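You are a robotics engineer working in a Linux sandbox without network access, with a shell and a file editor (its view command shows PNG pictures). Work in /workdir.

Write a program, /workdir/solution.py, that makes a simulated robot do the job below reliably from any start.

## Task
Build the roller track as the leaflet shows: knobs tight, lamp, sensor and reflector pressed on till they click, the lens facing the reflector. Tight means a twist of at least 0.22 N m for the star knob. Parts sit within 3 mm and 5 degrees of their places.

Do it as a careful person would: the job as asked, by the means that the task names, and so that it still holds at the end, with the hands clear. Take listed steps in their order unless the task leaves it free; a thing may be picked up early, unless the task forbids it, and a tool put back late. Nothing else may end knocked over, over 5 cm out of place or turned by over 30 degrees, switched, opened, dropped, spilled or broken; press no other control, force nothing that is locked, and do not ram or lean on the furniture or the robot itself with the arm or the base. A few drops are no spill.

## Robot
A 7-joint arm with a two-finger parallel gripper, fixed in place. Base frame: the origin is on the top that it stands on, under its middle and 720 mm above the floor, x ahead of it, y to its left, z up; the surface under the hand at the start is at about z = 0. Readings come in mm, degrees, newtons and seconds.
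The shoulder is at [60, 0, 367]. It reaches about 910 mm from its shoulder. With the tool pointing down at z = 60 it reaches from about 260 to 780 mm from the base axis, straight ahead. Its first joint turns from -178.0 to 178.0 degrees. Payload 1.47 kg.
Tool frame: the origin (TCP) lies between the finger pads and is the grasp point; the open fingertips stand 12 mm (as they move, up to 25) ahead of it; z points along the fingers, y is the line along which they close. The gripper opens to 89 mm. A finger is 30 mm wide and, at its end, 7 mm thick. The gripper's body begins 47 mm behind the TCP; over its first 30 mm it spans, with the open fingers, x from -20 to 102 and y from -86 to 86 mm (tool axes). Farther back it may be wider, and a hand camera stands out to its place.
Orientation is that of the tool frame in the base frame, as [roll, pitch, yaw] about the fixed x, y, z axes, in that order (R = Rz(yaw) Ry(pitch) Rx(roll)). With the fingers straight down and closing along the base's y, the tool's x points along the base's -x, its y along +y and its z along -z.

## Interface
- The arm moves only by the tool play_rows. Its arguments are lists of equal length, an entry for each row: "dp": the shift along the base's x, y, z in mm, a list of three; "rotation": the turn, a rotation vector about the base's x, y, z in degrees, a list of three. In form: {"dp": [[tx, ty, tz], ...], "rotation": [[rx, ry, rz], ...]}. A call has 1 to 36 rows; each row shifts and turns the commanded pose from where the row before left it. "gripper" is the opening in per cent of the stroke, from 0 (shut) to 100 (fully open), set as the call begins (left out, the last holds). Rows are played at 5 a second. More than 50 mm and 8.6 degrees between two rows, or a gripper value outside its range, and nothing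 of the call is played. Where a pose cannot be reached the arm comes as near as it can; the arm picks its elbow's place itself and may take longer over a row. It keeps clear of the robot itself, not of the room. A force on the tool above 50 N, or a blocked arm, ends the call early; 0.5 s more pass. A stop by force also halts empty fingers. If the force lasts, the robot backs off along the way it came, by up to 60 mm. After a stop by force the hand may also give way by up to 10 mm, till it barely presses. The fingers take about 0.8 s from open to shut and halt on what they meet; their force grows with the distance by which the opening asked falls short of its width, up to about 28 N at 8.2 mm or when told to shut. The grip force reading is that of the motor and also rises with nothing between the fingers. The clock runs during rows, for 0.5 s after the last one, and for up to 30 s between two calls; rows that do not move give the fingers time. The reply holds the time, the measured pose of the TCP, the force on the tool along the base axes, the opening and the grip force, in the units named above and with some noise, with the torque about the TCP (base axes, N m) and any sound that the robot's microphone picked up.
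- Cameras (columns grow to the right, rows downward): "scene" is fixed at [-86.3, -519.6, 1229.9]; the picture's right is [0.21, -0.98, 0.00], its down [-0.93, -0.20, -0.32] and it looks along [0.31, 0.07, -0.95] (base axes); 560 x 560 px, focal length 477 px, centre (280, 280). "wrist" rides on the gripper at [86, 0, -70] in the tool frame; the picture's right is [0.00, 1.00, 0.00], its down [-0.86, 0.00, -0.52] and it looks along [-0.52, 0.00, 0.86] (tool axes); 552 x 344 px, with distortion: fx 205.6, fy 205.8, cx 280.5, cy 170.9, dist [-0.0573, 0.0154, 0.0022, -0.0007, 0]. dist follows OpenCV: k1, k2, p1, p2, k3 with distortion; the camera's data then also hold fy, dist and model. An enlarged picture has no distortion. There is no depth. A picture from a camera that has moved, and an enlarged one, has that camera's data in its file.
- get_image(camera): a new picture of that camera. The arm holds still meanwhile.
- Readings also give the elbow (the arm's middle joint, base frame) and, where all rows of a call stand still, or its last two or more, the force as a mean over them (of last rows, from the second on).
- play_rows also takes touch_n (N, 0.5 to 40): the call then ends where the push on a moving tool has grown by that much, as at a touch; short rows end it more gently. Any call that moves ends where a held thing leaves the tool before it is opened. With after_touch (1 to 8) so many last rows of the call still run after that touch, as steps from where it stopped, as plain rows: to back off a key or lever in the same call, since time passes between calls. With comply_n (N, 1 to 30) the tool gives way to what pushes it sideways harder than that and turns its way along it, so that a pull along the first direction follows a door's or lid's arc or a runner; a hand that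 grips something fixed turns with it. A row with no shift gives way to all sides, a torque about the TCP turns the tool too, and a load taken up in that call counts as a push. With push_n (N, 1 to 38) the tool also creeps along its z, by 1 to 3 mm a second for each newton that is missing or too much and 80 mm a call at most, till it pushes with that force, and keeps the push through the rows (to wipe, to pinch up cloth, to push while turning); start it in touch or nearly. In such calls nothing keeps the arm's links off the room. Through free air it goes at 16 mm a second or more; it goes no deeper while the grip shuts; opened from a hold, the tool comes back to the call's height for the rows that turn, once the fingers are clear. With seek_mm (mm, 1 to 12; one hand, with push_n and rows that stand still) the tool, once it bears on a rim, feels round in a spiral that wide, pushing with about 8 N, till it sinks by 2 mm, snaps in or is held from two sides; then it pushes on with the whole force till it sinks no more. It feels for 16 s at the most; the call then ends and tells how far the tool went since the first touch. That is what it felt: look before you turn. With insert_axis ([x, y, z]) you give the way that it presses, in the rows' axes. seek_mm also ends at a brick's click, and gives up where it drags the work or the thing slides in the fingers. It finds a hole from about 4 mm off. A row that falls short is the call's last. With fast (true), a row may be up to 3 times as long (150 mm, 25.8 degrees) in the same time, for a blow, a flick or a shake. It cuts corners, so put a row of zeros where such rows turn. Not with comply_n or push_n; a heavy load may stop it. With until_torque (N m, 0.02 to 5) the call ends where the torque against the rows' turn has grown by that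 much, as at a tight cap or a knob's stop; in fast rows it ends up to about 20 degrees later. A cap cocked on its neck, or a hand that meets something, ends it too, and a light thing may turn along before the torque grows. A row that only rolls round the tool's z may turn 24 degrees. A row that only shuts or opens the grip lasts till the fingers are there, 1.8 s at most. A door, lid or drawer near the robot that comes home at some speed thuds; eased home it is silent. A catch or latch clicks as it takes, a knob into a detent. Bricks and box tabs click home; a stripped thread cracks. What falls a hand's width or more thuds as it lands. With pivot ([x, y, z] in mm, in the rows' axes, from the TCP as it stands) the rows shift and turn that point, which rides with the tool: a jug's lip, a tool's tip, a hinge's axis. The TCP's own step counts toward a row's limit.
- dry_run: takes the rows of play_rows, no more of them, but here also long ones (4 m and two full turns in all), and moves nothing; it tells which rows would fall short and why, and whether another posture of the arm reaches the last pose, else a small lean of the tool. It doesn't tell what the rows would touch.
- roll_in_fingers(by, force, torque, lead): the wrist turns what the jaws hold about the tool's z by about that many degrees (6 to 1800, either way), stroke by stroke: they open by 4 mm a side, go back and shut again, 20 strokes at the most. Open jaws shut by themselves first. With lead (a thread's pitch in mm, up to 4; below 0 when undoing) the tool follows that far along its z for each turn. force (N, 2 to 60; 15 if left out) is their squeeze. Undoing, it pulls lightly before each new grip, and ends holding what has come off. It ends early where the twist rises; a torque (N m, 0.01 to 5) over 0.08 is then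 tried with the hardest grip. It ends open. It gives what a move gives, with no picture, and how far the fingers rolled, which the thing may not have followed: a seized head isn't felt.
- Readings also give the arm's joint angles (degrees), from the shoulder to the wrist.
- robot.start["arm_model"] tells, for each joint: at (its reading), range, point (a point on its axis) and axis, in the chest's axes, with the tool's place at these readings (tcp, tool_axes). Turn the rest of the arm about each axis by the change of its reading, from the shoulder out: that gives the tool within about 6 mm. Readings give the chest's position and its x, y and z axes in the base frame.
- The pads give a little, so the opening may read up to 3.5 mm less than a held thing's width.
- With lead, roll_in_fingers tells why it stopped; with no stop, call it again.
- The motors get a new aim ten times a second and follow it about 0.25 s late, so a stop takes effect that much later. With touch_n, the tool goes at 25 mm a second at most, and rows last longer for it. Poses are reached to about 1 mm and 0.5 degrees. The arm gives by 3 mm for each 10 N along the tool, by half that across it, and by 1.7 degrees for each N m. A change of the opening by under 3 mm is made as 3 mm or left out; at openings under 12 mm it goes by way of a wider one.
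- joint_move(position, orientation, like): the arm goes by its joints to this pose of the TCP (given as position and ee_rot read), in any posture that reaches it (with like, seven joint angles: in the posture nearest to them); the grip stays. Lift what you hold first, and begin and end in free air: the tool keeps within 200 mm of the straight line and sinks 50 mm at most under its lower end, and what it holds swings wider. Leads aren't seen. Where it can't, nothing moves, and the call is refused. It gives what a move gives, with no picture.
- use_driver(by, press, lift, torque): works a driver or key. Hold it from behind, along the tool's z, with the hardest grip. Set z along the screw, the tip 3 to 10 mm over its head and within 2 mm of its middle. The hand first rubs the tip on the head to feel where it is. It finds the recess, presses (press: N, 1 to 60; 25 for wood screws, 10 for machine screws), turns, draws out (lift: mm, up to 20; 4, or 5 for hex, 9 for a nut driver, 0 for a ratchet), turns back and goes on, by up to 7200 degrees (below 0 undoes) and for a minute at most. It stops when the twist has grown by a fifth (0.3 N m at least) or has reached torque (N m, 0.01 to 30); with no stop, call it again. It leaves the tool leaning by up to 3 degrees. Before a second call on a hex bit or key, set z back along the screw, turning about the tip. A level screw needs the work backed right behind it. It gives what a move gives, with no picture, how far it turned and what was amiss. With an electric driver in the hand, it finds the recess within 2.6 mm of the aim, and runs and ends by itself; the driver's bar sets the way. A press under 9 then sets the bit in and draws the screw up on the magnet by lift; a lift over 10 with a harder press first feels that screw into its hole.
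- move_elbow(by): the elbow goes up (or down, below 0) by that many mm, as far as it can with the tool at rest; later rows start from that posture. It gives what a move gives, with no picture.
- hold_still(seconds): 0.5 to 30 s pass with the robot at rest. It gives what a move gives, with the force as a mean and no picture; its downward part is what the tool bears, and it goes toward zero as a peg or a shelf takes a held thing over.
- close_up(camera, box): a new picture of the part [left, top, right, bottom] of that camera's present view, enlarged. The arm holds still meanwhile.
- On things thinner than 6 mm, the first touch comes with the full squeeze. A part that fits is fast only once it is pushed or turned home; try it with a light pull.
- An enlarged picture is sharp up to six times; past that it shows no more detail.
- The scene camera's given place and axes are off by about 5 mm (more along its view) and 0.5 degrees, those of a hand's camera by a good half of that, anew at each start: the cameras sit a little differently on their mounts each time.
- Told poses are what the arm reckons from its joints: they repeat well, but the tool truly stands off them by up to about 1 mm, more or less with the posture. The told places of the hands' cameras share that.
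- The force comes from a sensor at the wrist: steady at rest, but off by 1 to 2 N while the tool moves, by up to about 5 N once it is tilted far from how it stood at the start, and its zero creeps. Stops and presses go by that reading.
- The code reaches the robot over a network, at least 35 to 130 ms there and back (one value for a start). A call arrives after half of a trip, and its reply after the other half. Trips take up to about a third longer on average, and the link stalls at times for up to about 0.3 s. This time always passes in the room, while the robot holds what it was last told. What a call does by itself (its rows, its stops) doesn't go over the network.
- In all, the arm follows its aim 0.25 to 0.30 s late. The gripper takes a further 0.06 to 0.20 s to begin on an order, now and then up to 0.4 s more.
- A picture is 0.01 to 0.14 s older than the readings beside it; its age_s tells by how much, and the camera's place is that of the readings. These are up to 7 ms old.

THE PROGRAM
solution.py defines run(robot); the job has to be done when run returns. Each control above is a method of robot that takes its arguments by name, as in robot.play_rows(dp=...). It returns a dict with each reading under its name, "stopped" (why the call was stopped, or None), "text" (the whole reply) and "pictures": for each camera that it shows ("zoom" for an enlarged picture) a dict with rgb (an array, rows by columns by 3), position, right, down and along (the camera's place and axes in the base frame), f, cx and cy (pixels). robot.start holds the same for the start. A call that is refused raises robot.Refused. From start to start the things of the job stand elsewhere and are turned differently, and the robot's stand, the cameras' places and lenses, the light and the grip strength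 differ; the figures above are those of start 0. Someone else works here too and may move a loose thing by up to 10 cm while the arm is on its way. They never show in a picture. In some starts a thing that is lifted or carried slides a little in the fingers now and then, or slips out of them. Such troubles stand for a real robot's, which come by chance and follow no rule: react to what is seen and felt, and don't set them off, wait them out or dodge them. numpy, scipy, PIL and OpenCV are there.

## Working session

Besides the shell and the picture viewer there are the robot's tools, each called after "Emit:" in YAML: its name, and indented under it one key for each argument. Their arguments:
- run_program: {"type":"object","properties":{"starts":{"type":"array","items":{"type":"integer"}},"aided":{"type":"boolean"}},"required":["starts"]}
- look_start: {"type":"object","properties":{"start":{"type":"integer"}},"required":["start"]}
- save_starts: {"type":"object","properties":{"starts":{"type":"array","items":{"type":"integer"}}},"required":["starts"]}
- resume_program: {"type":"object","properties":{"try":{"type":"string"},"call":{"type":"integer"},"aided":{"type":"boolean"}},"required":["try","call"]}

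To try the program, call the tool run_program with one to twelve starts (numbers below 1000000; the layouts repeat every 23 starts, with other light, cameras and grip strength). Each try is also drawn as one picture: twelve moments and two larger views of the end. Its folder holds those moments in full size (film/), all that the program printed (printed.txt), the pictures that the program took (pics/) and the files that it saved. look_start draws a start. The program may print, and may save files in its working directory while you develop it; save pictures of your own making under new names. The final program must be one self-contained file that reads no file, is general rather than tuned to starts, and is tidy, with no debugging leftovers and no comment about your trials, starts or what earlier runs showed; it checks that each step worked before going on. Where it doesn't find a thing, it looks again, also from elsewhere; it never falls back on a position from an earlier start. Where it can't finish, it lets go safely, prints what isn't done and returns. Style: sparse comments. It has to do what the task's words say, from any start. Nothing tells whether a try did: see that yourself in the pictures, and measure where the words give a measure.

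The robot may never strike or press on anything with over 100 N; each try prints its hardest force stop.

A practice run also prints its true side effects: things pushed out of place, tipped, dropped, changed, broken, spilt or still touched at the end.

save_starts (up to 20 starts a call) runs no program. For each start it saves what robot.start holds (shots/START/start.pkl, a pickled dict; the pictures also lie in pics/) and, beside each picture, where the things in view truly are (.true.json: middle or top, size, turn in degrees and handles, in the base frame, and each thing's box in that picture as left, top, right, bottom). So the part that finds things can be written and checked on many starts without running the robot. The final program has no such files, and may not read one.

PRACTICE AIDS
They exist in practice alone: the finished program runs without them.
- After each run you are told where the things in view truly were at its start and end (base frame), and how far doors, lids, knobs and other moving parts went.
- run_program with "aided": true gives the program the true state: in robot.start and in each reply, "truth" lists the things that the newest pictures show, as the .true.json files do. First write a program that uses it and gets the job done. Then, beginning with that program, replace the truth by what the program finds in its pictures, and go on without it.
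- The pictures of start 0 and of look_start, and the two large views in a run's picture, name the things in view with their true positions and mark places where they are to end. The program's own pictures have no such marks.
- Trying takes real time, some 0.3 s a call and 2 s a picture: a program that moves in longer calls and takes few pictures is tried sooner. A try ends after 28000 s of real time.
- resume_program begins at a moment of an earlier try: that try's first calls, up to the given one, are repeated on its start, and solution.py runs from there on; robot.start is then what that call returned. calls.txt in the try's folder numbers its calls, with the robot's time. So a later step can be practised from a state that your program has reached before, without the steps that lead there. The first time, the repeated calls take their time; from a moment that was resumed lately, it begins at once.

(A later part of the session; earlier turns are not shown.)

```bash
cd /workdir && cat src/g_job.py
```

```text
# ---------------------------------------------------------------- the job

class Step:
    """A part's place on the frame, the height over it at which the part begins to go on, and at which it then rests."""

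    def __init__(self, kind, place, lead_in, rest=0):
        self.kind, self.place, self.lead_in, self.rest = kind, place, lead_in, rest
        self.thing = None

    def holds(self, T):
        """Whether a part at a pose (in the frame's axes) is on this place, fastened or not."""
        offset, centre, period = inv(self.place) @ T, SHAPES[self.kind].centre, SYMMETRY.get(self.kind, 360)
        shift = put(offset, centre) - centre
        askew = max(angle(offset[:3, 2], Z), abs(wrap(heading(offset[:3, 0]), period)) * (period > 15))
        return norm(shift[:2]) < 3 and -3 < shift[2] < self.rest + 3 and askew < 5


def leaflet_steps():
    return ([Step("steel roller", flat(u, 0, TOP - 8, 90), 23) for u in SLOTS[:5]]
            + [Step("brake roller", flat(SLOTS[5], 0, TOP - 8, 90), 23)]
            + [Step("guide rail", flat(0, 80, TOP), 16), Step("guide rail", flat(0, -80, TOP, 180), 16)]
            + [Step("star knob", flat(u, v, TOP + 3), 13, THREAD) for u, v in STUDS]
            + [Step("end stop", flat(PIN_U, 0, TOP, 90), 26),
               Step("reflector", flat(PEG_U, SIDE_V, TOP, 180), 15, 1),
               Step("light sensor", flat(PEG_U, -SIDE_V, TOP), 15, 1),
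               Step("signal lamp", flat(SOCKET_U, SIDE_V, TOP), 12, 1)])


THREAD = 6.2  # mm, at one turn each
TIGHT = 0.22  # N m
CLICKING = ("reflector", "light sensor", "signal lamp")
FACINGS = (0, 25, -25, 90, 180, 270)
NUDGES = [(0, 0), (0, 0), (1.5, 0), (-1.5, 0), (0, 1.5), (0, -1.5)]


class Trouble(Exception):
    """A step didn't go as it should."""


class Job:
    def __init__(self, robot):
        self.arm = Arm(robot)
        self.kin = self.arm.kin
        self.steps = leaflet_steps()
        self.world = None
        self.held = self.grasp = self.in_hand = None
        self.focus = self.arm.T[:3, 3]
        self.offsets = itertools.cycle((0, 15, -8))

    # ------------------------------------------------------------ looking

    def wide_views(self):
        width, height = self.arm.camera.size
        self.arm.wait()
        return [self.arm.picture((left, 0, left + 0.58 * width, 0.58 * height)) for left in (0, 0.42 * width)]

    def sweep(self, centre):
        """Wide pictures from high stops round the shoulder, with the camera first to one side and then to the other."""
        arm, views = self.arm, []
        bearing = np.clip(heading(centre - self.kin.shoulder), -90, 25) + next(self.offsets)
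        stops = [self.kin.perch(bearing + b, 90) for b in (75, 45, 15, -15, -42)]
        stops += [self.kin.perch(bearing + b, -90) for b in (-45, -15, 15, 45, 75)]
        if self.world:
            self.travel(stops[0], STROKE)
        else:
            arm.follow([shifted(arm.T, Z * (400 - arm.T[2, 3]))], opening=STROKE)
        for stop in stops:
            arm.reposture(stop)
            views += self.wide_views()
        return views

    def frame_views(self):
        """Close views of the frame from all sides."""
        arm, world, views = self.arm, self.world, []
        goals = [world.frame @ flat(u, 0, 170, yaw) @ pose(R=DOWN) for u, yaw in ((100, 90), (100, 0), (-40, 270), (-80, 180))]
        for goal in sorted((T for T in goals if world.posture(T) is not None), key=lambda T: world.posture(T)[6]):
            self.travel(goal, STROKE)
            arm.wait()
            views.append(arm.picture(np.tile(arm.camera.size, 2) * [0.19, 0, 0.81, 0.62]))
        return views

    def survey(self):
        arm = self.arm
        scene = View(arm.robot.start["pictures"]["scene"])
        blue = np.argwhere(scene.rgb[..., 2] > 1.5 * scene.rgb[..., 0] + 10)[:, ::-1]
        guesses = [np.median(scene.on_level(blue, TOP), 0)] if len(blue) > 50 else []
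        for centre in guesses + [self.kin.from_polar(b, 400, 0, 0, 0, 0)[:3, 3] for b in (-30, -90, 25)]:
            views = self.sweep(centre)
            arm.table[:] = table_colour(views, centre)
            frame = find_frame(views, centre)
            if frame is not None:
                break
        else:
            raise Trouble("the frame isn't in sight")
        ground = Ground(views, frame)
        self.world = world = World(self.kin, frame, ground, find_fixtures(ground, frame))
        chart = Chart(views, world.middle, 640, 3, world.masks())
        for kind in KINDS:
            world.things += find_parts(chart, ground, kind, world.bodies())
        ground.explain(world.bodies())
        close = nearest_views(views, FRAME, frame, []) + self.frame_views()
        world.frame = calibrate(close, frame, 4, blockers=[(t.shape, t.T) for t in world.things])[0]
        log("  frame", world.frame[:2, 3], heading(world.frame[:3, 0]))
        self.hunt(views, world.middle, 640)

    def hunt(self, views, centre, half):
        """Looks for the missing parts in pictures of a region, and examines what may be one."""
        world = self.world
        for kind in filter(world.missing, KINDS):
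            tried = []
            for thing in world.search(views, kind, centre, half, world.missing(kind) + 3):
                if world.missing(kind) and thing.score > 0.15 and all(norm(thing.centre - t.centre) > 20 for t in world.things + tried):
                    tried.append(thing)
                    world.things.append(thing)
                    self.examine(thing)
        world.ground.explain(world.bodies())
        log("  known", [(t.kind.split()[-1], *t.centre.round().astype(int).tolist(), round(heading(t.T[:3, 0])), round(float(t.score), 2)) for t in world.loose()])

    def update(self, views, centre, half):
        """Brings the loose things up to date with new pictures of a region."""
        world = self.world
        for thing in world.loose():
            others = world.bodies(thing)
            if sum(shown(view, thing.shape, thing.T, others) > 0.7 for view in views) > 1:
                seen = match(views, thing.kind, [thing.T], others, 5)
                log(f"  check {thing.kind} {seen.centre.round()} score {seen.score:.2f}")
                if seen.score < 0.3:
                    world.things.remove(thing)
        self.hunt(views, centre, half)

    def look_round(self, place):
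        """Looks at what has changed round a place, and over the whole table if a part is still missing."""
        offset, views = (place - self.kin.shoulder)[:2], []
        for spin in np.array([80, -80]) * (1 if self.arm.joints[6] > 0 else -1):
            stops = (self.kin.from_polar(heading(offset), np.clip(norm(offset), 340, limit), 320, 0, 0, spin) for limit in (580, 500, 420))
            self.travel(next(filter(self.world.is_free, stops), self.kin.perch(heading(offset), spin)), STROKE)
            views += self.wide_views()
        self.update(views, place, 300)
        if any(map(self.world.missing, KINDS)):
            self.update(self.sweep(self.world.middle), self.world.middle, 640)

    def examine(self, thing):
        """Finds out from three sides how a thing lies. If it isn't there, it counts as missing."""
        arm, world, views, reach = self.arm, self.world, [], thing.shape.radius + 25
        thing.sure = False
        for T, opening in list(world.viewpoints(thing.centre))[::1 if arm.joints[6] < 0 else -1]:
            self.travel(T, opening)
            arm.wait()
            views.append(arm.look(thing.centre + corners((-reach, reach), (-reach, reach), [0])))
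        found = world.search(views, thing.kind, thing.centre, reach + 35, 2, thing) if views else []
        thing.sure = bool(found) and found[0].score > min(KINDS[thing.kind].clear, 0.42)
        if thing.sure:
            thing.T, thing.score = found[0].T, found[0].score
        else:
            world.things.remove(thing)
        log(f"  examined {thing.kind} {thing.centre.round(1)} up {thing.T[2, :3].round(2)} yaw {heading(thing.T[:3, 0]):.0f} {[round(float(t.score), 2) for t in found]}")
        for view in views: show(view, [(thing.shape, thing.T)])  #dbg
        return thing.sure

    def make_sure(self, thing):
        if not thing.sure and not self.examine(thing):
            raise Trouble(f"the {thing.kind} isn't where it was")

    def close_view(self, thing):
        self.arm.wait()
        return self.arm.look(put(thing.T, swept(thing.shape.vertices, X, [-12, 12])))

    def sight(self, thing):
        """Updates a loose thing's pose from close by; tells whether it was clearly seen."""
        view = self.close_view(thing)
        yaws = {"star knob": (0, 30), "reflector": FACINGS, "light sensor": FACINGS}.get(thing.kind, [0]) if thing.is_upright else [0]
        seen = match([view], thing.kind, [thing.T @ flat(0, 0, 0, yaw) for yaw in yaws], self.world.bodies(thing), 7)
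        log(f"  sight {thing.kind} {seen.centre.round(1)} moved {untwist(inv(thing.T) @ seen.T).round(1)} score {seen.score:.2f}")
        show(view, [(thing.shape, seen.T)])
        if seen.score > KINDS[thing.kind].clear:
            thing.T = seen.T
        return seen.score > KINDS[thing.kind].clear

    def inspect(self):
        """Updates the held part's pose in the hand; it may have slid between the pads."""
        arm, thing = self.arm, self.held
        arm.wait()
        self.check_grip()
        T = arm.T @ self.in_hand
        view = arm.look(put(T, swept(thing.shape.vertices, Z, [-8, 8])))
        about = pose(put(T, self.grasp.hold.centre), arm.T[:3, :3])
        tilt = 2 * thing.is_long
        fits = []
        for spread, reach, doubt in (([2, 0.8, 1.5, 0, tilt, 0.4], 3, 0), ([4, 0.8, 4, 0, 6, 0.4], 6, 0.07), ([6, 0.8, 8, 0, 12, 0.4], 12, 0.12)):
            found, quality, _ = fit([view], thing.shape, T, spread, reach, about=about)
            fits.append((quality * np.sqrt(agreement([view], thing.shape, found)) - doubt, found))
            log(f"  in hand {thing.kind} change {untwist(inv(about) @ found @ inv(T) @ about)[[0, 1, 2, 4]].round(1)} score {fits[-1][0] + doubt:.2f}")
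        found = max(fits, key=lambda row: row[0])[1]
        show(view, [(thing.shape, found)])
        slide = untwist(inv(about) @ found @ inv(T) @ about) * [1, 0, 1, 0, 1, 0]
        thing.T = about @ twist(slide) @ inv(about) @ T
        self.in_hand = inv(arm.T) @ thing.T

    def confirm(self, step, views):
        """Checks that a fitted part sits in its place; if it doesn't, it counts as loose again."""
        world, thing = self.world, step.thing
        others = world.bodies(thing)
        views = nearest_views(views, thing.shape, thing.T, others, 2)
        yaws, spread = ((0, 20, 40), 15) if thing.kind == "star knob" else ([0], 2)
        fits = [fit(views, thing.shape, thing.T @ flat(0, 0, 0, yaw), [2, 2, 0, 0, 0, spread], 3, others) for yaw in yaws]
        T, quality, _ = max(fits, key=lambda row: row[1])
        tones = agreement(views, thing.shape, T, others) if views else 0
        log(f"  confirm {thing.kind} off {untwist(inv(thing.T) @ T).round(1)} quality {quality:.2f} tones {tones:.2f}")
        for view in views[:len(views) == 1]: show(view, [(thing.shape, T)])  #dbg
        if quality * np.sqrt(tones) > 0.3 and step.holds(inv(world.frame) @ T):
            return
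        self.focus = thing.centre
        if not self.examine(thing) or not step.holds(inv(world.frame) @ thing.T):
            step.thing, thing.fitted = None, False
            raise Trouble(f"the {step.kind} doesn't sit in its place")

    # ------------------------------------------------------------ moving

    def is_lost(self):
        return self.held and self.arm.width < 0.4 * self.grasp.hold.width

    def check_grip(self):
        if self.is_lost():
            self.focus = self.arm.T[:3, 3]
            raise Trouble(f"the {self.held.kind} slipped out")

    def move(self, path, step, **options):
        """A move through free air."""
        stop = self.arm.follow(path, step, **options)
        self.check_grip()
        if stop:
            raise Trouble(stop)

    def cross(self, goal, opening):
        arm = self.arm
        load = hand_points(round(max(arm.width, opening or 0)), False)
        if self.held:
            load = np.vstack([load, put(self.in_hand, part_points(self.held.kind))])
        path = self.world.route(arm.T, arm.joints[6], goal, load, self.world.bodies(self.held))
        if path is None:
            raise Trouble("there is no clear way")
        self.move(path, 32 if self.held else 42, opening=opening)
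        if (25 if arm.joints[3] < 165 else 10) < abs(arm.joints[2]) < 80 and goal[2, 3] < 300:
            arm.call("move_elbow", by=200)

    def travel(self, goal, opening=None):
        """Goes to a pose by a clear way. Where the shoulder has wound round on the way, it is unwound high up."""
        arm = self.arm
        self.cross(goal, opening)
        if abs(arm.joints[2]) > 50 or row_count(arm.T, goal, 20) > 0.3:
            bearing, *_, spin = self.kin.polar(arm.T, arm.joints[6])
            perch = self.kin.perch(bearing, np.clip(spin, -120, 120))
            self.cross(perch, opening)
            arm.reposture(perch)
            self.cross(goal, opening)
        if row_count(arm.T, goal, 20) > 0.3:
            raise Trouble("the arm fell short")

    def drag(self, thing, T, shift):
        """Presses the shut fingertips on a thing and draws it along the table."""
        arm, before = self.arm, thing.T
        self.travel(shifted(T, 50 * Z), 0)
        thing.sure = self.sight(thing)
        self.make_sure(thing)
        T = shifted(T, thing.centre - put(before, thing.shape.centre))
        self.travel(shifted(T, 50 * Z), 0)
        thing.sure = False
        if arm.follow([shifted(T, 15 * Z), shifted(T, -8 * Z)], 8, touch_n=3) and arm.T[2, 3] - T[2, 3] < 4:
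            count = int(norm(shift) / 4)
            arm.push(9, 4)
            arm.rows([shift / count] * count, push_n=9, insert_axis=[0, 0, -1])
            thing.T = shifted(thing.T, shift)
        self.move([shifted(arm.T, 50 * Z)], 12)

    def make_room(self, thing, target):
        """Where a thing is hard to grip, drags it clear or takes a neighbour away."""
        world = self.world
        for _ in range(3):
            self.make_sure(thing)
            grasp = world.grasp(thing, target)
            cost = grasp.cost - RIGHTING * thing.rest[1] if grasp else 40
            if drag := world.drag(thing, target, cost):
                log(f"  drag {thing.kind} cost {cost:.1f} by {drag[1].round()}")
                self.drag(thing, *drag)
            elif other := world.obstacle(thing, target, cost):
                log(f"  obstacle {other.kind} for {thing.kind} cost {cost:.1f}")
                self.pick(other)
                self.park()
            else:
                break

    def approach(self, thing, target):
        """Brings the open hand over a thing; gives the grasp."""
        arm, doubts = self.arm, 0
        self.focus = thing.centre
        self.make_room(thing, target)
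        for looks in range(6):
            self.make_sure(thing)
            grasp = self.world.grasp(thing, target, near=arm.T)
            if grasp is None:
                thing.sure = False
                raise Trouble(f"there is no way to grip the {thing.kind}")
            log(f"  grasp {thing.kind} cost {grasp.cost:.1f} hold {grasp.hold.centre} open {grasp.opening} direct {grasp.direct} z {grasp.T[:3, 2].round(2)} rest {grasp.rest[1]}")
            if looks and row_count(arm.T, grasp.above, 12) < 1.6:
                break
            self.travel(grasp.above, grasp.opening)
            if not self.sight(thing):
                thing.sure, doubts = doubts > 0, doubts + 1
        return grasp

    def take(self, thing, grasp):
        arm, thing.sure = self.arm, False
        thing.failed.append(grasp.T)
        if row_count(arm.T, grasp.above, 12) > 1.6:
            self.travel(grasp.above, grasp.opening)
        self.move([grasp.above], 15, opening=grasp.opening)
        arm.follow([between(grasp.above, grasp.T, 0.4)], 12, touch_n=6) or arm.follow([grasp.T], 12, touch_n=6)
        if norm(arm.T[:3, 3] - grasp.T[:3, 3]) > 3:
            raise Trouble("the fingers met something")
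        arm.grip(0)
        if not 0.6 * grasp.hold.width < arm.width < grasp.hold.width + 12:
            arm.grip(grasp.opening)
            raise Trouble(f"the fingers missed the {thing.kind}")
        self.held, self.grasp, self.in_hand = thing, grasp, grasp.in_hand

    def lift(self, shift):
        """Lifts the held part; if it is caught, lets go of it where it was."""
        arm, start = self.arm, self.arm.T
        stop = arm.follow([shifted(start, shift)], 12, touch_n=12)
        self.check_grip()
        if stop:
            arm.follow([start], 8, touch_n=15)
            self.release()
            raise Trouble("a part is caught")

    def pick(self, thing, target=None):
        """Takes a thing up; tells whether it can be fitted at the target in that grip."""
        grasp = self.approach(thing, target)
        self.take(thing, grasp)
        self.lift(BACK_OFF * grasp.lift)
        thing.failed.clear()
        self.inspect()
        return grasp.direct

    def release(self, spare=12):
        arm = self.arm
        self.held.T, self.held = arm.T @ self.in_hand, None
        arm.grip(self.grasp.hold.width + spare)
        arm.follow([shifted(arm.T, -60 * arm.T[:3, 2])], 18)

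    def park(self):
        """Sets the held part down on the bare table, upright or a turn nearer to it."""
        arm, thing, ground = self.arm, self.held, self.world.ground
        for _ in range(3):
            plan = self.world.parking(thing, self.in_hand, self.grasp)
            if plan is None:
                break
            T, place = plan
            log(f"  park {thing.kind} at {place[:3, 3].round()} up {place[2, :3].round(1)} z {T[:3, 2].round(2)}")
            self.focus = place[:3, 3]
            self.travel(shifted(T, 50 * Z))
            self.inspect()
            T = tool_poses(thing.kind, self.in_hand, place)[0]
            self.move([shifted(T, 50 * Z)], 10)
            arm.follow([shifted(T, -16 * Z)], 8, touch_n=4)
            self.check_grip()
            above = arm.T[2, 3] - T[2, 3]
            if above < 12:
                self.release(20)
                thing.T, thing.sure = place, self.grasp.rest[1] == 0 and abs(above) < 3
                return
            ground.unknown |= ground.chart.covered([(thing.bulk, place)], [10], 40)
            ground.explain([])
            self.move([shifted(T, 90 * Z)], 14)
        raise Trouble(f"there is no room to set the {thing.kind} down")

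    def recover(self):
        """Frees the hand after a trouble and looks at what has happened."""
        arm, place = self.arm, self.focus
        if self.is_lost():
            self.world.things.remove(self.held)
            self.held = None
        if self.held:
            self.lift(Z * np.clip(150 - arm.T[2, 3], 1, 50))
            self.inspect()
            self.park()
        elif arm.T[2, 3] < 140:
            arm.follow([shifted(arm.T, -50 * arm.T[:3, 2])], 12, touch_n=12)
        self.look_round(place)

    # ------------------------------------------------------------ fitting

    def lower(self, step):
        """Sets the held part onto its place, feeling for the way in."""
        arm, world, thing = self.arm, self.world, self.held
        target = world.frame @ step.place
        self.focus = target[:3, 3]
        cost, T = world.seating(thing, self.in_hand, self.grasp.hold.width, target, arm.joints[6])
        if cost == np.inf:
            raise Trouble(f"the {thing.kind} can't be fitted in this grip")
        self.travel(shifted(T, (step.lead_in + 22) * Z))
        for nudge in NUDGES:
            self.inspect()
            T = min(tool_poses(thing.kind, self.in_hand, target @ flat(*nudge)), key=lambda V: row_count(V, arm.T, 1e3))
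            if world.posture(T) is None:
                break
            self.move([shifted(T, (step.lead_in + 14) * Z)], 10)
            arm.follow([shifted(T, -5 * Z)], 3, touch_n=4)
            log("  touch", (arm.T @ self.in_hand)[:3, 3] - target[:3, 3])
            if arm.T[2, 3] - T[2, 3] > step.rest + 2.5:
                arm.push(7, 8, comply_n=1)
                log("  felt", (arm.T @ self.in_hand)[:3, 3] - target[:3, 3])
            self.check_grip()
            if arm.T[2, 3] - T[2, 3] < step.rest + 3:
                return
            self.lift((T[2, 3] + step.lead_in + 22 - arm.T[2, 3]) * Z)
        raise Trouble(f"the {thing.kind} won't go on")

    def is_fast(self):
        """Tries the held part with a light pull."""
        arm = self.arm
        arm.rows([Z] * 4)
        stop = arm.rows([Z] * 5, touch_n=3)
        arm.wait()
        log("  pull", arm.force, stop)
        return arm.force[2] < -2.2

    def press(self):
        arm = self.arm
        for force in (12, 19, 25, 31, 37):
            if any("snap" in sound or "click" in sound for sound in arm.sounds):
                return
            arm.push(force, 8)
        if not arm.sounds and not self.is_fast():
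            raise Trouble(f"the {self.held.kind} doesn't click on")

    def twist_home(self, axis):
        """Turns a seated knob on in small steps, till it is well tight or the pads begin to ride over its lobes; gives the twist."""
        arm, width, twists, peak = self.arm, self.arm.width, [0, 0], 0
        for count in range(14):
            arm.swivel(axis, 3, 3)
            twists.append(arm.twist)
            level = np.median(twists[-3:])
            peak = max(peak, level)
            if level > 1.6 * TIGHT or arm.width > width + 0.8 or (count > 4 and level < 0.07):
                break
        log("  twists", twists[2:], arm.width)
        return peak

    def tighten(self, step):
        """Screws the held knob down, stroke by stroke."""
        arm = self.arm
        target = self.world.frame @ step.place
        axis = target[:3, 3]
        start, span = self.world.stroke(self.held, self.grasp.in_hand, shifted(target, 1.5 * Z))
        if not span:
            raise Trouble("there is no room to turn the knob")

        def turned():
            return (heading(start[:3, 0]) - heading(arm.T[:3, 0]) + 45) % 360 - 45

        arm.swivel(axis, span - turned(), 8, push_n=5, comply_n=2, insert_axis=[0, 0, -1], until_torque=0.2)
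        seated, twists = False, []
        for _ in range(int(360 * (THREAD + 2) / span) + 5):
            used = turned()
            if used > span - 42 or twists:
                arm.grip(44)
                arm.swivel(axis, -60 * round(used / 60), 22, fast=True)
                used -= 60 * round(used / 60)
                arm.follow([flat(*axis[:2], 0, -used) @ flat(*-axis[:2]) @ start], 10)
                arm.grip(0)
                if not 26 < arm.width < 37:
                    raise Trouble("the knob came off")
            if seated:
                twists.append(self.twist_home(axis))
                if twists[-1] > 1.3 * TIGHT or sum(t > 1.1 * TIGHT for t in twists) > 1:
                    return
                seated = twists[-1] > 0.1
            else:
                if SHORT: return  #dbg
                seated = arm.swivel(axis, span - used, 8, span / 360, until_torque=0.12) or arm.twist > 0.1
                log(f"  turned from {used:.0f} twist {arm.twist} width {arm.width} {seated}")
        raise Trouble("the knob doesn't get tight")

    def choose(self, step):
        """The loose part that is best taken for a step."""
        world, best, worst = self.world, None, np.inf
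        things = sorted(world.loose(step.kind), key=lambda t: norm(t.centre - self.arm.T[:3, 3]))
        if not things:
            raise Trouble(f"the {step.kind} isn't in sight")
        for thing in [t for t in things if world.in_frame(t)] or things:
            grasp = len(things) > 1 and world.grasp(thing, world.frame @ step.place, worst=min(worst, 12))
            cost = grasp.cost if grasp else 50 + len(thing.failed)
            if cost < worst:
                best, worst = thing, cost - 2
        return best

    def retake(self, thing, target):
        """Grips a part that is on its place but may not be fast; a knob, where a stroke begins."""
        grasp = self.approach(thing, target)
        if thing.kind == "star knob":
            start = self.world.stroke(thing, grasp.in_hand, target)[0]
            yaw = 60 * round(wrap(heading(start[:3, 0]) - heading(grasp.T[:3, 0])) / 60)
            grasp.T = flat(*thing.centre[:2], 0, yaw) @ flat(*-thing.centre[:2]) @ grasp.T
        self.take(thing, grasp)

    def install(self, step):
        world, target = self.world, self.world.frame @ step.place
        thing, fastened = self.choose(step), step.kind == "star knob" or step.kind in CLICKING
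        self.focus = thing.centre
        self.make_sure(thing)
        self.arm.sounds.clear()
        if not step.holds(inv(world.frame) @ thing.T):
            for _ in range(6):
                if self.pick(thing, target):
                    break
                self.park()
            else:
                raise Trouble(f"there is no grip for fitting the {step.kind}")
            self.arm.sounds.clear()
            self.lower(step)
        elif fastened:
            self.retake(thing, target)
        if fastened:
            self.tighten(step) if step.kind == "star knob" else self.press()
        if self.held:
            self.release()
        step.thing, thing.fitted, thing.T = thing, True, target
        self.confirm(step, [self.close_view(thing)])

    def clear_frame(self, step):
        """Takes away what lies in or on the frame; one part for this step can stay."""
        inside = sorted(filter(self.world.in_frame, self.world.loose()), key=lambda t: t.kind == step.kind)
        for thing in inside:
            if (thing is not inside[-1] or thing.kind != step.kind) and self.world.in_frame(thing):
                self.pick(thing)
                self.park()

    def review(self):
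        views = self.frame_views()
        for step in self.steps:
            self.confirm(step, views)

    def build(self):
        if not self.world:  #dbg
            self.survey()
        troubles, troubled = collections.Counter(), False
        while True:
            step = next((step for step in self.steps if not step.thing), None)
            try:
                if troubled:
                    self.recover()
                if not troubled: checkpoint(self, sum(bool(s.thing) for s in self.steps))  #dbg
                if step is None:
                    return self.review()
                self.clear_frame(step)
                self.install(step)
                troubled = False
            except Trouble as trouble:
                log("TROUBLE", trouble)
                troubles[step] += 1
                troubled = True
                if troubles[step] > 8:
                    raise

    def finish(self):
        """Lets go of whatever is held and lifts the hand clear."""
        arm = self.arm
        if self.held:
            arm.follow([shifted(arm.T, -arm.T[2, 3] * Z)], 10, touch_n=4)
            self.release()
        arm.follow([shifted(arm.T, Z * max(220 - arm.T[2, 3], 0))], 25)


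def run(robot):
    job = Job(robot)
    try:
        job.build()
    except (Trouble, robot.Refused) as trouble:
        left = [step.kind for step in job.steps if not step.thing]
        print(f"Stopped, because {trouble}. Not fitted: {', '.join(left)}.")
    job.finish()
```

```bash
cd /workdir && cat src/f_plan.py
```

```text
# ---------------------------------------------------------------- planning

BACK_OFF = 75.0
REGRIP, DRAG, RIGHTING = 6.0, 7.0, 12.0  # the costs of setting a part down anew, of dragging it, and of each turn toward upright
STEEPEST = 52.0


class Hold:
    """Where the pads take a part: a point, the line across (or the axis of a round piece), the width there,
    and how far the fingertips pass that point. A hold with a max_tilt is good for fitting the part."""

    def __init__(self, centre, line, width, bites, cost=0.0, max_tilt=-1, round_=False):
        self.centre, self.line, self.width = np.array(centre, float), line, width
        self.bites, self.cost, self.max_tilt, self.round = bites, cost, max_tilt, round_


ROLLER_HOLDS = [Hold((x, 0, 0), X, 30, (11, 8, 5.5), abs(x) / 10, 30 if abs(x) < 30 else -1, True)
                for x in (0, 15, -15, 32, -32, 47, -47)]
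HOLDS = {
    "steel roller": ROLLER_HOLDS,
    "brake roller": ROLLER_HOLDS,
    "guide rail": [Hold((x, -20, 14), Y, 4, (5, 2, -1), abs(x) / 12, -1 if x else 0) for x in (0, 25, -25, 50, -50)]
    + [Hold((x, 12, 1.5), Z, 3, (8, 4), abs(x) / 12) for x in (0, 40, -40)],
    "star knob": [Hold((0, 0, 28), Z, 30, (6, 3, 0.5), 0, 24, True), Hold((0, 0, 24), Z, 30, (12, 6), 0.5, round_=True),
                  Hold((0, 0, 9), Z, 16, (6, 3), round_=True)],
    "end stop": [Hold((x, 0, 30), Y, 24, (12, 6, 0), abs(x) / 10, -1 if x else 0) for x in (0, 20, -20, 42, -42)]
    + [Hold((x, 0, 22.5), Z, 45, (8, 4), 1) for x in (15, -15)],
    "reflector": [Hold((0, 0.1, 41), Y, 9, (12, 7, 3), 0, 0), Hold((0, 0, 36), X, 30, (12, 7, 3), 1),
                  Hold((0, 0, 40), Z, 26, (12, 7), 2.5, round_=True)],
    "light sensor": [Hold((0, 0, 38), X, 22, (13, 8, 3), 0, 0), Hold((0, 1.8, 33), Y, 35, (12, 7, 3), 1),
                     Hold((0, 0, 36), Z, 30, (12, 7), 2.5, round_=True)],
    "signal lamp": [Hold((0, 0, 28), Z, 30, (10, 7, 4), 0, 0, True)],
}
SYMMETRY = {"steel roller": 180, "brake roller": 180, "end stop": 180, "star knob": 15, "signal lamp": 15}


def crowding(gap):
    return 8 / gap - 1 if gap > 0.7 else np.inf


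def tool_poses(kind, in_hand, place):
    """The tool's poses that put a held part at a place."""
    in_hand = unrolled(in_hand, -Z) if "roller" in kind else in_hand
    return [place @ flat(0, 0, 0, yaw) @ inv(in_hand) for yaw in range(0, 360, SYMMETRY.get(kind, 360))]


class Grasp:
    """The tool's pose and opening for taking a part, and the rest on which the part can then be set down."""

    def __init__(self, T, hold, opening, in_hand, direct, rest, lift, cost):
        self.T, self.hold, self.opening, self.in_hand = T, hold, opening, in_hand
        self.direct, self.rest, self.lift, self.cost = direct, rest, lift, cost

    @property
    def above(self):
        return shifted(self.T, -BACK_OFF * self.T[:3, 2])


class World:
    """What is known of the table, and which moves it allows."""

    def __init__(self, kin, frame, ground, fixtures):
        self.kin, self.frame, self.ground = kin, frame, ground
        self.fixtures = [(STAND, np.eye(4))] + fixtures
        self.things = []

    @property
    def middle(self):
        return put(self.frame, (40, 0, 0))

    def bodies(self, *without):
        return [(FRAME_BULK, self.frame), *self.fixtures] + [(t.bulk, t.T) for t in self.things if t not in without]

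    def loose(self, kind=None):
        return [t for t in self.things if not t.fitted and kind in (None, t.kind)]

    def in_frame(self, thing):
        return clearance(thing.points, [(FRAME_SPACE, self.frame)], 1) < 0

    def missing(self, kind):
        return KINDS[kind].count - sum(t.kind == kind for t in self.things)

    def masks(self):
        return [body for body in self.fixtures if body[0] is not TRAY_BULK]

    def lookalikes(self, kind, *without):
        """The pieces of known things that have a kind's colours."""
        tones = KINDS[kind].tones.replace("white", "steel").split()
        return [(s, t.T) for t in self.things if t not in without for s in t.shape.solids if s.tone.replace("white", "steel") in tones]

    def search(self, views, kind, centre, half, count, *without):
        """Where parts of a kind may lie, best first. Known things are blanked out, unless that leaves nothing clear."""
        found, alike = [], self.lookalikes(kind, *without)
        for masks in [alike, []] if alike else [[]]:
            chart = Chart(views, centre, half, 3 if half < 250 else 4, self.masks() + masks)
            found += search(chart, kind, self.bodies(*without), count, self.ground.holds(chart.xy))
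            if any(t.score > KINDS[kind].clear for t in found):
                break
        return sorted(found, key=lambda t: -t.score)

    def intrusion(self, points):
        """How deep the points reach into things that have no name."""
        return max(0.0, (self.ground.chart.at(self.ground.clutter, points) - points[:, 2]).max())

    def posture(self, T, seed=None):
        q = self.kin.solve(T, seed) if self.kin.may_reach(T) else None
        if q is None:
            return None
        forearm = np.linspace(*self.kin.forward(q)[1][[3, 5]], 8)
        return q if clearance(forearm, self.fixtures[1:], 70) > 65 else None

    def is_free(self, T, opening=STROKE):
        return self.posture(T) is not None and clearance(put(T, hand_points(opening, False)), self.bodies(), 20) >= 20

    def viewpoints(self, point):
        """Tool poses and openings with which the camera sees a point from three sides."""
        offset = point - self.kin.shoulder
        for spins in ((-115, -70, -160), (0, 35, -35), (115, 70, 160)):
            for side, spin, lean, distance in itertools.product((0, 20, -20), spins, (0, 18, -18, 34, 48), (140, 200)):
                T = self.kin.from_polar(heading(offset), norm(offset[:2]), point[2], side, -lean, spin) @ pose((25, 0, -distance))
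                in_sight = clearance(np.linspace(put(T, CAMERA), point, 20)[:-3], self.masks(), 8) >= 8
                if opening := in_sight and next((w for w in (STROKE, 20) if self.is_free(T, w)), None):
                    yield T, opening
                    break

    def stances(self, thing):
        """Rows of (cost, hold, tool axes, lean, slide along the pads, whether good for fitting, rest), cheapest first."""
        rows, axes, level = [], thing.T[:3, :3], thing.rest[1]
        slides = (0, 7, -7, 12, -12) if level else [0] if thing.is_long else (0, 7, -7)
        for hold in HOLDS[thing.kind]:
            line, leans = axes @ hold.line, range(-36, 37, 6)
            if hold.round and abs(line[2]) > 0.7:
                across = [(axes @ turn(Z, a) @ Y, 0.06 * abs(wrap(a, 60)) * (thing.kind == "star knob")) for a in range(0, 360, 15)]
                leans = range(-18, 19, 6)
            elif hold.round:
                across = [(s * turn(line, a) @ unit(np.cross(line, Z)), abs(a) / 12) for a in range(-32, 33, 8) for s in (1, -1)]
                leans = [0]
            else:
                across = [(line, 0), (-line, 0)] * int(abs(line[2]) < 0.7)
            for (y, cost), tilt in itertools.product(across, range(-180, 180, 6)):
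                z = unit(np.cross(y, np.cross(y, axes @ (Z + 0.001 * X))))
                R = np.c_[np.cross(y, z), y, z] @ turn(Y, tilt)
                slant = angle(R[:, 2], -Z + y[2] * y)
                if slant > STEEPEST:
                    continue
                rests = [rest for rest in KINDS[thing.kind].rests if angle(R[:, 2] @ axes, rest[0]) < STEEPEST]
                rest = min(rests + [(-axes[2], level + 0.01)], key=lambda rest: rest[1])
                cost += hold.cost + slant / 10 + RIGHTING * rest[1] + 4 * abs(y @ axes @ rest[0]) * (level > 0)
                for lean, slide in itertools.product(leans, slides):
                    fits = abs(tilt) <= hold.max_tilt and not slide
                    extra = abs(lean) / 5 + (lean / 12) ** 2 + abs(slide) / 4 + REGRIP * (not fits)
                    rows.append((cost + extra, hold, R, lean, slide, fits, rest))
        return sorted(rows, key=lambda row: row[0])

    def grasp(self, thing, target=None, ignore=(), near=None, worst=30.0):
        """The best way to take a thing; direct if it can be fitted at the target in that grip."""
        bodies = [b for b in self.bodies(thing, *ignore) if norm(put(b[1], b[0].centre) - thing.centre) < b[0].radius + 380]
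        best, seats = None, {}
        worst += RIGHTING * thing.rest[1]
        for cost, hold, R, lean, slide, fits, rest in self.stances(thing):
            if cost >= worst:
                break
            square, hand = pose(put(thing.T, hold.centre), R), hand_points(round(hold.width))
            if near is not None:
                cost += min(angle(R[:, 0], near[:3, 0]) / 100, 0.8)
            for bite in hold.bites:
                offset = pose((slide, 0, bite - tip_depth(hold.width)))
                T, in_hand = square @ pose(R=turn(X, lean)) @ offset, inv(square @ offset) @ thing.T
                total = cost + (hold.bites[0] - bite) / 4 + 5 * sum(row_count(T, failed, 10) < 1.5 for failed in thing.failed)
                if total >= worst or not self.kin.may_reach(T):
                    continue
                shut = put(T, hand)
                if shut[:, 2].min() < 1.9 or total + crowding(clearance(shut[::5], bodies, 8)) >= worst:
                    continue
                drop = max(0, 1.9 - put(tool_poses(thing.kind, in_hand, resting(thing.kind, rest[0]))[0], hand)[:, 2].min())
                if drop > 6 or clearance(hand, [(thing.shape, in_hand)], 0) < -2.6:
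                    continue
                total += drop / 2
                direct = fits and target is not None
                if direct:
                    key = id(hold), bite, *(in_hand[:3, :3] @ hold.line if hold.round else in_hand.ravel()).round(2)
                    if key not in seats:
                        seats[key] = self.seating(thing, in_hand, hold.width, target)[0]
                    direct, total = seats[key] < REGRIP, total + min(seats[key], REGRIP)
                fit_cost, opening = self.entry(thing, T, hold.width, bodies, worst - total) if total < worst else (0, None)
                if opening is None:
                    continue
                q = self.posture(T)
                if q is None or self.posture(shifted(T, -BACK_OFF * T[:3, 2]), q) is None:
                    break
                lift_cost, lift = self.exit(thing, T, shut, q, bodies)
                total += fit_cost + lift_cost + max(0, abs(q[6]) - 130) / 30 + min(self.intrusion(shut), 80) / 10
                if total < worst:
                    worst, best = total, Grasp(T, hold, opening, in_hand, direct, rest, lift, total)
        return best

    def entry(self, thing, T, width, bodies, worst):
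        """The cost and the opening with which the fingers get down round a thing."""
        best = worst, None
        shut = clearance(put(T, hand_points(round(width))), bodies, 8)
        for spare in (22, 32, 14, 9) if crowding(shut) < worst else ():
            opening = round(width + spare)
            points = swept(put(T, hand_points(opening)), -T[:3, 2], [0, 7, 16, 30, 50, BACK_OFF])
            own = clearance(points[points[:, 2] < 120], [(thing.bulk, thing.T)], 8)
            cost = 0.5 * crowding(own + 1) + (spare != 22) * 0.1
            if cost < best[0]:
                cost += crowding(clearance(points, bodies, shut))
                best = min(best, (cost, opening), key=lambda pair: pair[0])
        return best

    def exit(self, thing, T, hand, q, bodies):
        """The cost and the direction of the first lift."""
        points = np.vstack([hand[::2], thing.points])
        best = np.inf, None
        for direction in (Z, unit(Z - T[:3, 2]), -T[:3, 2]):
            gap = clearance(swept(points, direction, [12, 22, 34, 48, BACK_OFF]), bodies, 4)
            if gap > -1.5 and 1 - gap / 4 < best[0] - 0.1 and self.posture(shifted(T, BACK_OFF * direction), q) is not None:
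                best = 1 - gap / 4, direction
        return best

    def fingertip(self, thing, shift):
        """The tool's pose with the shut fingertips on top of a thing, from which they can drag it by a shift, or None."""
        bodies, hand, body = self.bodies(thing), hand_points(0), thing.points
        offsets = [(0, 0, 0), (25, 0, 0), (-25, 0, 0)] if thing.is_long else [(0, 0, 0)]
        if thing.kind == "guide rail" and thing.is_upright:
            offsets = [(0, 12, 0), (0, 18, 0)]
        for swing, lean, offset, yaw in itertools.product((0, 35, -35), (0, 15, 30), offsets, (90, 270, 0, 180)):
            spot = put(thing.T, thing.shape.centre + offset)
            spot[2] = body[norm((body - spot)[:, :2]) < 14, 2].max(initial=3)
            R = turn(turn(Z, swing) @ unit(np.cross(spot - self.kin.shoulder, Z)), lean) @ turn(Z, heading(thing.T[:3, 0]) + yaw) @ DOWN
            T = pose(spot, R) @ pose((0, 0, -tip_depth(0)))
            T = shifted(T, Z * (spot[2] - put(T, hand)[:, 2].min()))
            points = swept(swept(put(T, hand), shift, np.linspace(0, 1, 5)), Z, [0, 25, 50])
            if all(self.posture(shifted(T, s + h * Z)) is not None for s in (0, shift) for h in (0, 50)) and clearance(points, bodies, 4) > 3:
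                return T
        return None

    def drag(self, thing, target, worst):
        """The tool's pose and the shift that best drag a thing to where it is easier to grip, or None.
        A small one that stands may topple, so that is a last resort."""
        bodies, body, best = self.bodies(thing), thing.points, None
        price = DRAG if thing.is_long or not thing.is_upright else 3 * DRAG
        if body[:, 2].min() > 9 or worst < price + 1:
            return None
        needed = clearance(body, bodies, 1) - 2
        along, square = heading(thing.T[:3, 0]), heading(self.frame[:3, 0])
        for yaw in [along, along + 180, *(square + np.arange(0, 360, 30))]:
            direction = turn(Z, yaw) @ X
            if thing.is_long and thing.kind != "guide rail" and abs(wrap(yaw - along, 180)) > 20:
                continue
            for distance in (25, 45, 70, 100):
                cost, moved = price + distance / 40, Thing(thing.kind, shifted(thing.T, distance * direction))
                if cost >= worst or clearance(swept(body, direction, np.arange(5, distance + 6, 5)), bodies, 1) < needed:
                    break
                grasp = self.ground.holds(moved.points).all() and self.grasp(moved, target, [thing], worst=min(worst - cost, 18))
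                T = self.fingertip(thing, distance * direction) if grasp else None
                if T is not None:
                    worst, best = cost + grasp.cost - RIGHTING * thing.rest[1] - 0.3, (T, distance * direction)
        return best

    def obstacle(self, thing, target, worst):
        """The loose neighbour whose removal would make a thing much easier to take, or None."""
        body = thing.points
        gaps = {other: clearance(body, [(other.bulk, other.T)], 70) for other in self.loose() if other is not thing}
        for other in sorted(gaps, key=gaps.get)[:3] if worst > 20 else ():
            if gaps[other] < 70 and self.grasp(thing, target, [other], worst=min(worst - 14, 12)) and self.grasp(other, worst=14):
                return other
        return None

    def seat_cost(self, thing, T, width):
        """How hard it is for the hand to come down to a pose and let go there, and the last joint's angle."""
        q = self.posture(T)
        above = None if q is None else self.posture(shifted(T, 45 * Z), q)
        if above is None:
            return np.inf, 0
        points = swept(put(T, hand_points(round(width) + 10)), Z, [0, 12, 30])
        cramped = ramp(np.minimum(above - self.kin.limits[:, 0], self.kin.limits[:, 1] - above)[:6].min(), 3, 0)
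        return crowding(1 + clearance(points, self.bodies(thing), 7)) / 3 + 1.5 * cramped, q[6]

    def seating(self, thing, in_hand, width, target, near=None):
        """The cost and the tool's pose for fitting a held part at the target; the cost is infinite if it can't be."""
        if thing.kind == "star knob":
            T, span = self.stroke(thing, in_hand, target)
            return (240 / span - 1) / 2 if span else np.inf, T
        rows = []
        for T in tool_poses(thing.kind, in_hand, target):
            cost, roll = self.seat_cost(thing, T, width)
            rows.append((cost + max(0, abs(roll) - 110) / 30 + (0 if near is None else abs(roll - near) / 150), T))
        return min(rows, key=lambda row: row[0])

    def stroke(self, knob, in_hand, target):
        """The tool's pose at which the longest clockwise stroke on a knob begins, and that stroke's angle."""
        poses = tool_poses(knob.kind, in_hand, target)[::-1]
        step = 360 // len(poses)
        free = [self.seat_cost(knob, T, 34)[0] < 2 for T in poses] * 2
        runs = [(free[k:k + len(poses)] + [False]).index(False) - 1 for k in range(len(poses))]
        first = int(np.argmax(runs))
        span = int(np.clip(runs[first] * step // 60 * 60, 0, 240))
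        return poses[(first + (runs[first] - span // step) // 2) % len(poses)], span

    def parking(self, thing, in_hand, grasp):
        """The tool's pose that sets a held part down on the bare table, where it is easy to take, and the part's; or None."""
        chart, bodies = self.ground.chart, self.bodies(thing)
        free = (self.ground.clutter == 0) & (self.ground.top > 0) & ~chart.covered(bodies, [2, 15, 30, TOP - 2, 80], 4)
        free &= ~chart.covered([(FRAME_SPACE, self.frame)], [TOP + 2], 4)
        room = cv2.distanceTransform(free.astype("u1"), cv2.DIST_L2, 3) * chart.cell
        spots = chart.xy[::2, ::2][room[::2, ::2] > 30]
        radius = norm(spots - self.kin.shoulder[:2])
        lying = resting(thing.kind, grasp.rest[0])
        half = np.abs(put(lying, thing.shape.vertices)[:, :2]).max(0)
        spine = np.outer(np.linspace(-1, 1, 9), half - half.min())
        rows = []
        for yaw in range(0, 360, 15):
            least = chart.at(room, spots[:, None] + spine @ turn(Z, yaw)[:2, :2].T).min(1) - half.min()
            cost = (np.clip(60 - least, 0, None) / 8 + (norm(spots - thing.centre[:2]) + norm(spots - self.frame[:2, 3])) / 300
                    + np.clip(np.abs(radius - 470) - 130, 0, None) / 15)
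            rows += [(cost[k], flat(*spots[k], 0, yaw) @ lying) for k in np.argsort(cost)[:400:10] if least[k] > 12]
        best, tried = (np.inf, None), 0
        for cost, place in sorted(rows, key=lambda row: row[0]):
            if cost >= best[0] or tried > 40:
                break
            T = tool_poses(thing.kind, in_hand, place)[0]
            q = self.posture(T)
            if q is None or self.posture(shifted(T, BACK_OFF * Z), q) is None or self.posture(T @ pose((0, 0, -BACK_OFF)), q) is None:
                continue
            hand = put(T, hand_points(round(grasp.hold.width) + 20, False))
            points = np.vstack([swept(hand, Z, [0, 30, BACK_OFF]), swept(hand, -T[:3, 2], [30, BACK_OFF])])
            cost += 3 * crowding(clearance(points, bodies, 20) / 2.5) + abs(q[6]) / 150 + self.intrusion(hand) / 10
            if cost < best[0] - 0.2:
                tried += 1
                cost += 20 * (self.grasp(Thing(thing.kind, place), ignore=[thing], worst=5) is None)
                best = min(best, (cost, (T, place)), key=lambda row: row[0])
        return best[1]

    def route(self, start, roll, goal, load, bodies):
        """The lowest clear path round the shoulder between two poses, for the load's points (tool frame), or None."""
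        q = self.kin.solve(goal)
        if q is None:
            return None
        a, b = self.kin.polar(start, roll), self.kin.polar(goal, q[6])

        def margin(poses):
            points = np.vstack([put(T, load) for T in poses])
            return min(clearance(points, bodies, 16), points[:, 2].min(), 16 - self.intrusion(points) / 4)

        needed = min(margin([start]), margin([goal])) - 1.5
        for height, bulge in [(0, 0)] + list(itertools.product((120, 150, 190, 240, 300, 350, 410), (0, 1))):
            knots = [a, a.copy(), (a + b) / 2, b.copy(), b]
            for knot in knots[1:4]:
                knot[2] = max(knot[2], height)
            if bulge:
                knots[2][[1, 3, 4]] = 420, 0, 0
            line = [a]
            for u, v in zip(knots, knots[1:]):
                count = np.abs((v - u) * [np.radians(max(u[1], v[1])), 1, 1, 3, 3, 2.5]).max() / 24
                line += list(np.linspace(u, v, int(np.ceil(count)) + 1)[1:])
            poses = [self.kin.from_polar(*x) for x in line[1:]] or [goal]
            if margin(poses) < needed:
                continue
            seed = q
            for T in poses[:0:-2]:
                seed = self.posture(T, seed * [1, 1, 0, 1, 1, 1, 1])
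                if seed is None:
                    break
            else:
                return poses
        return None
```

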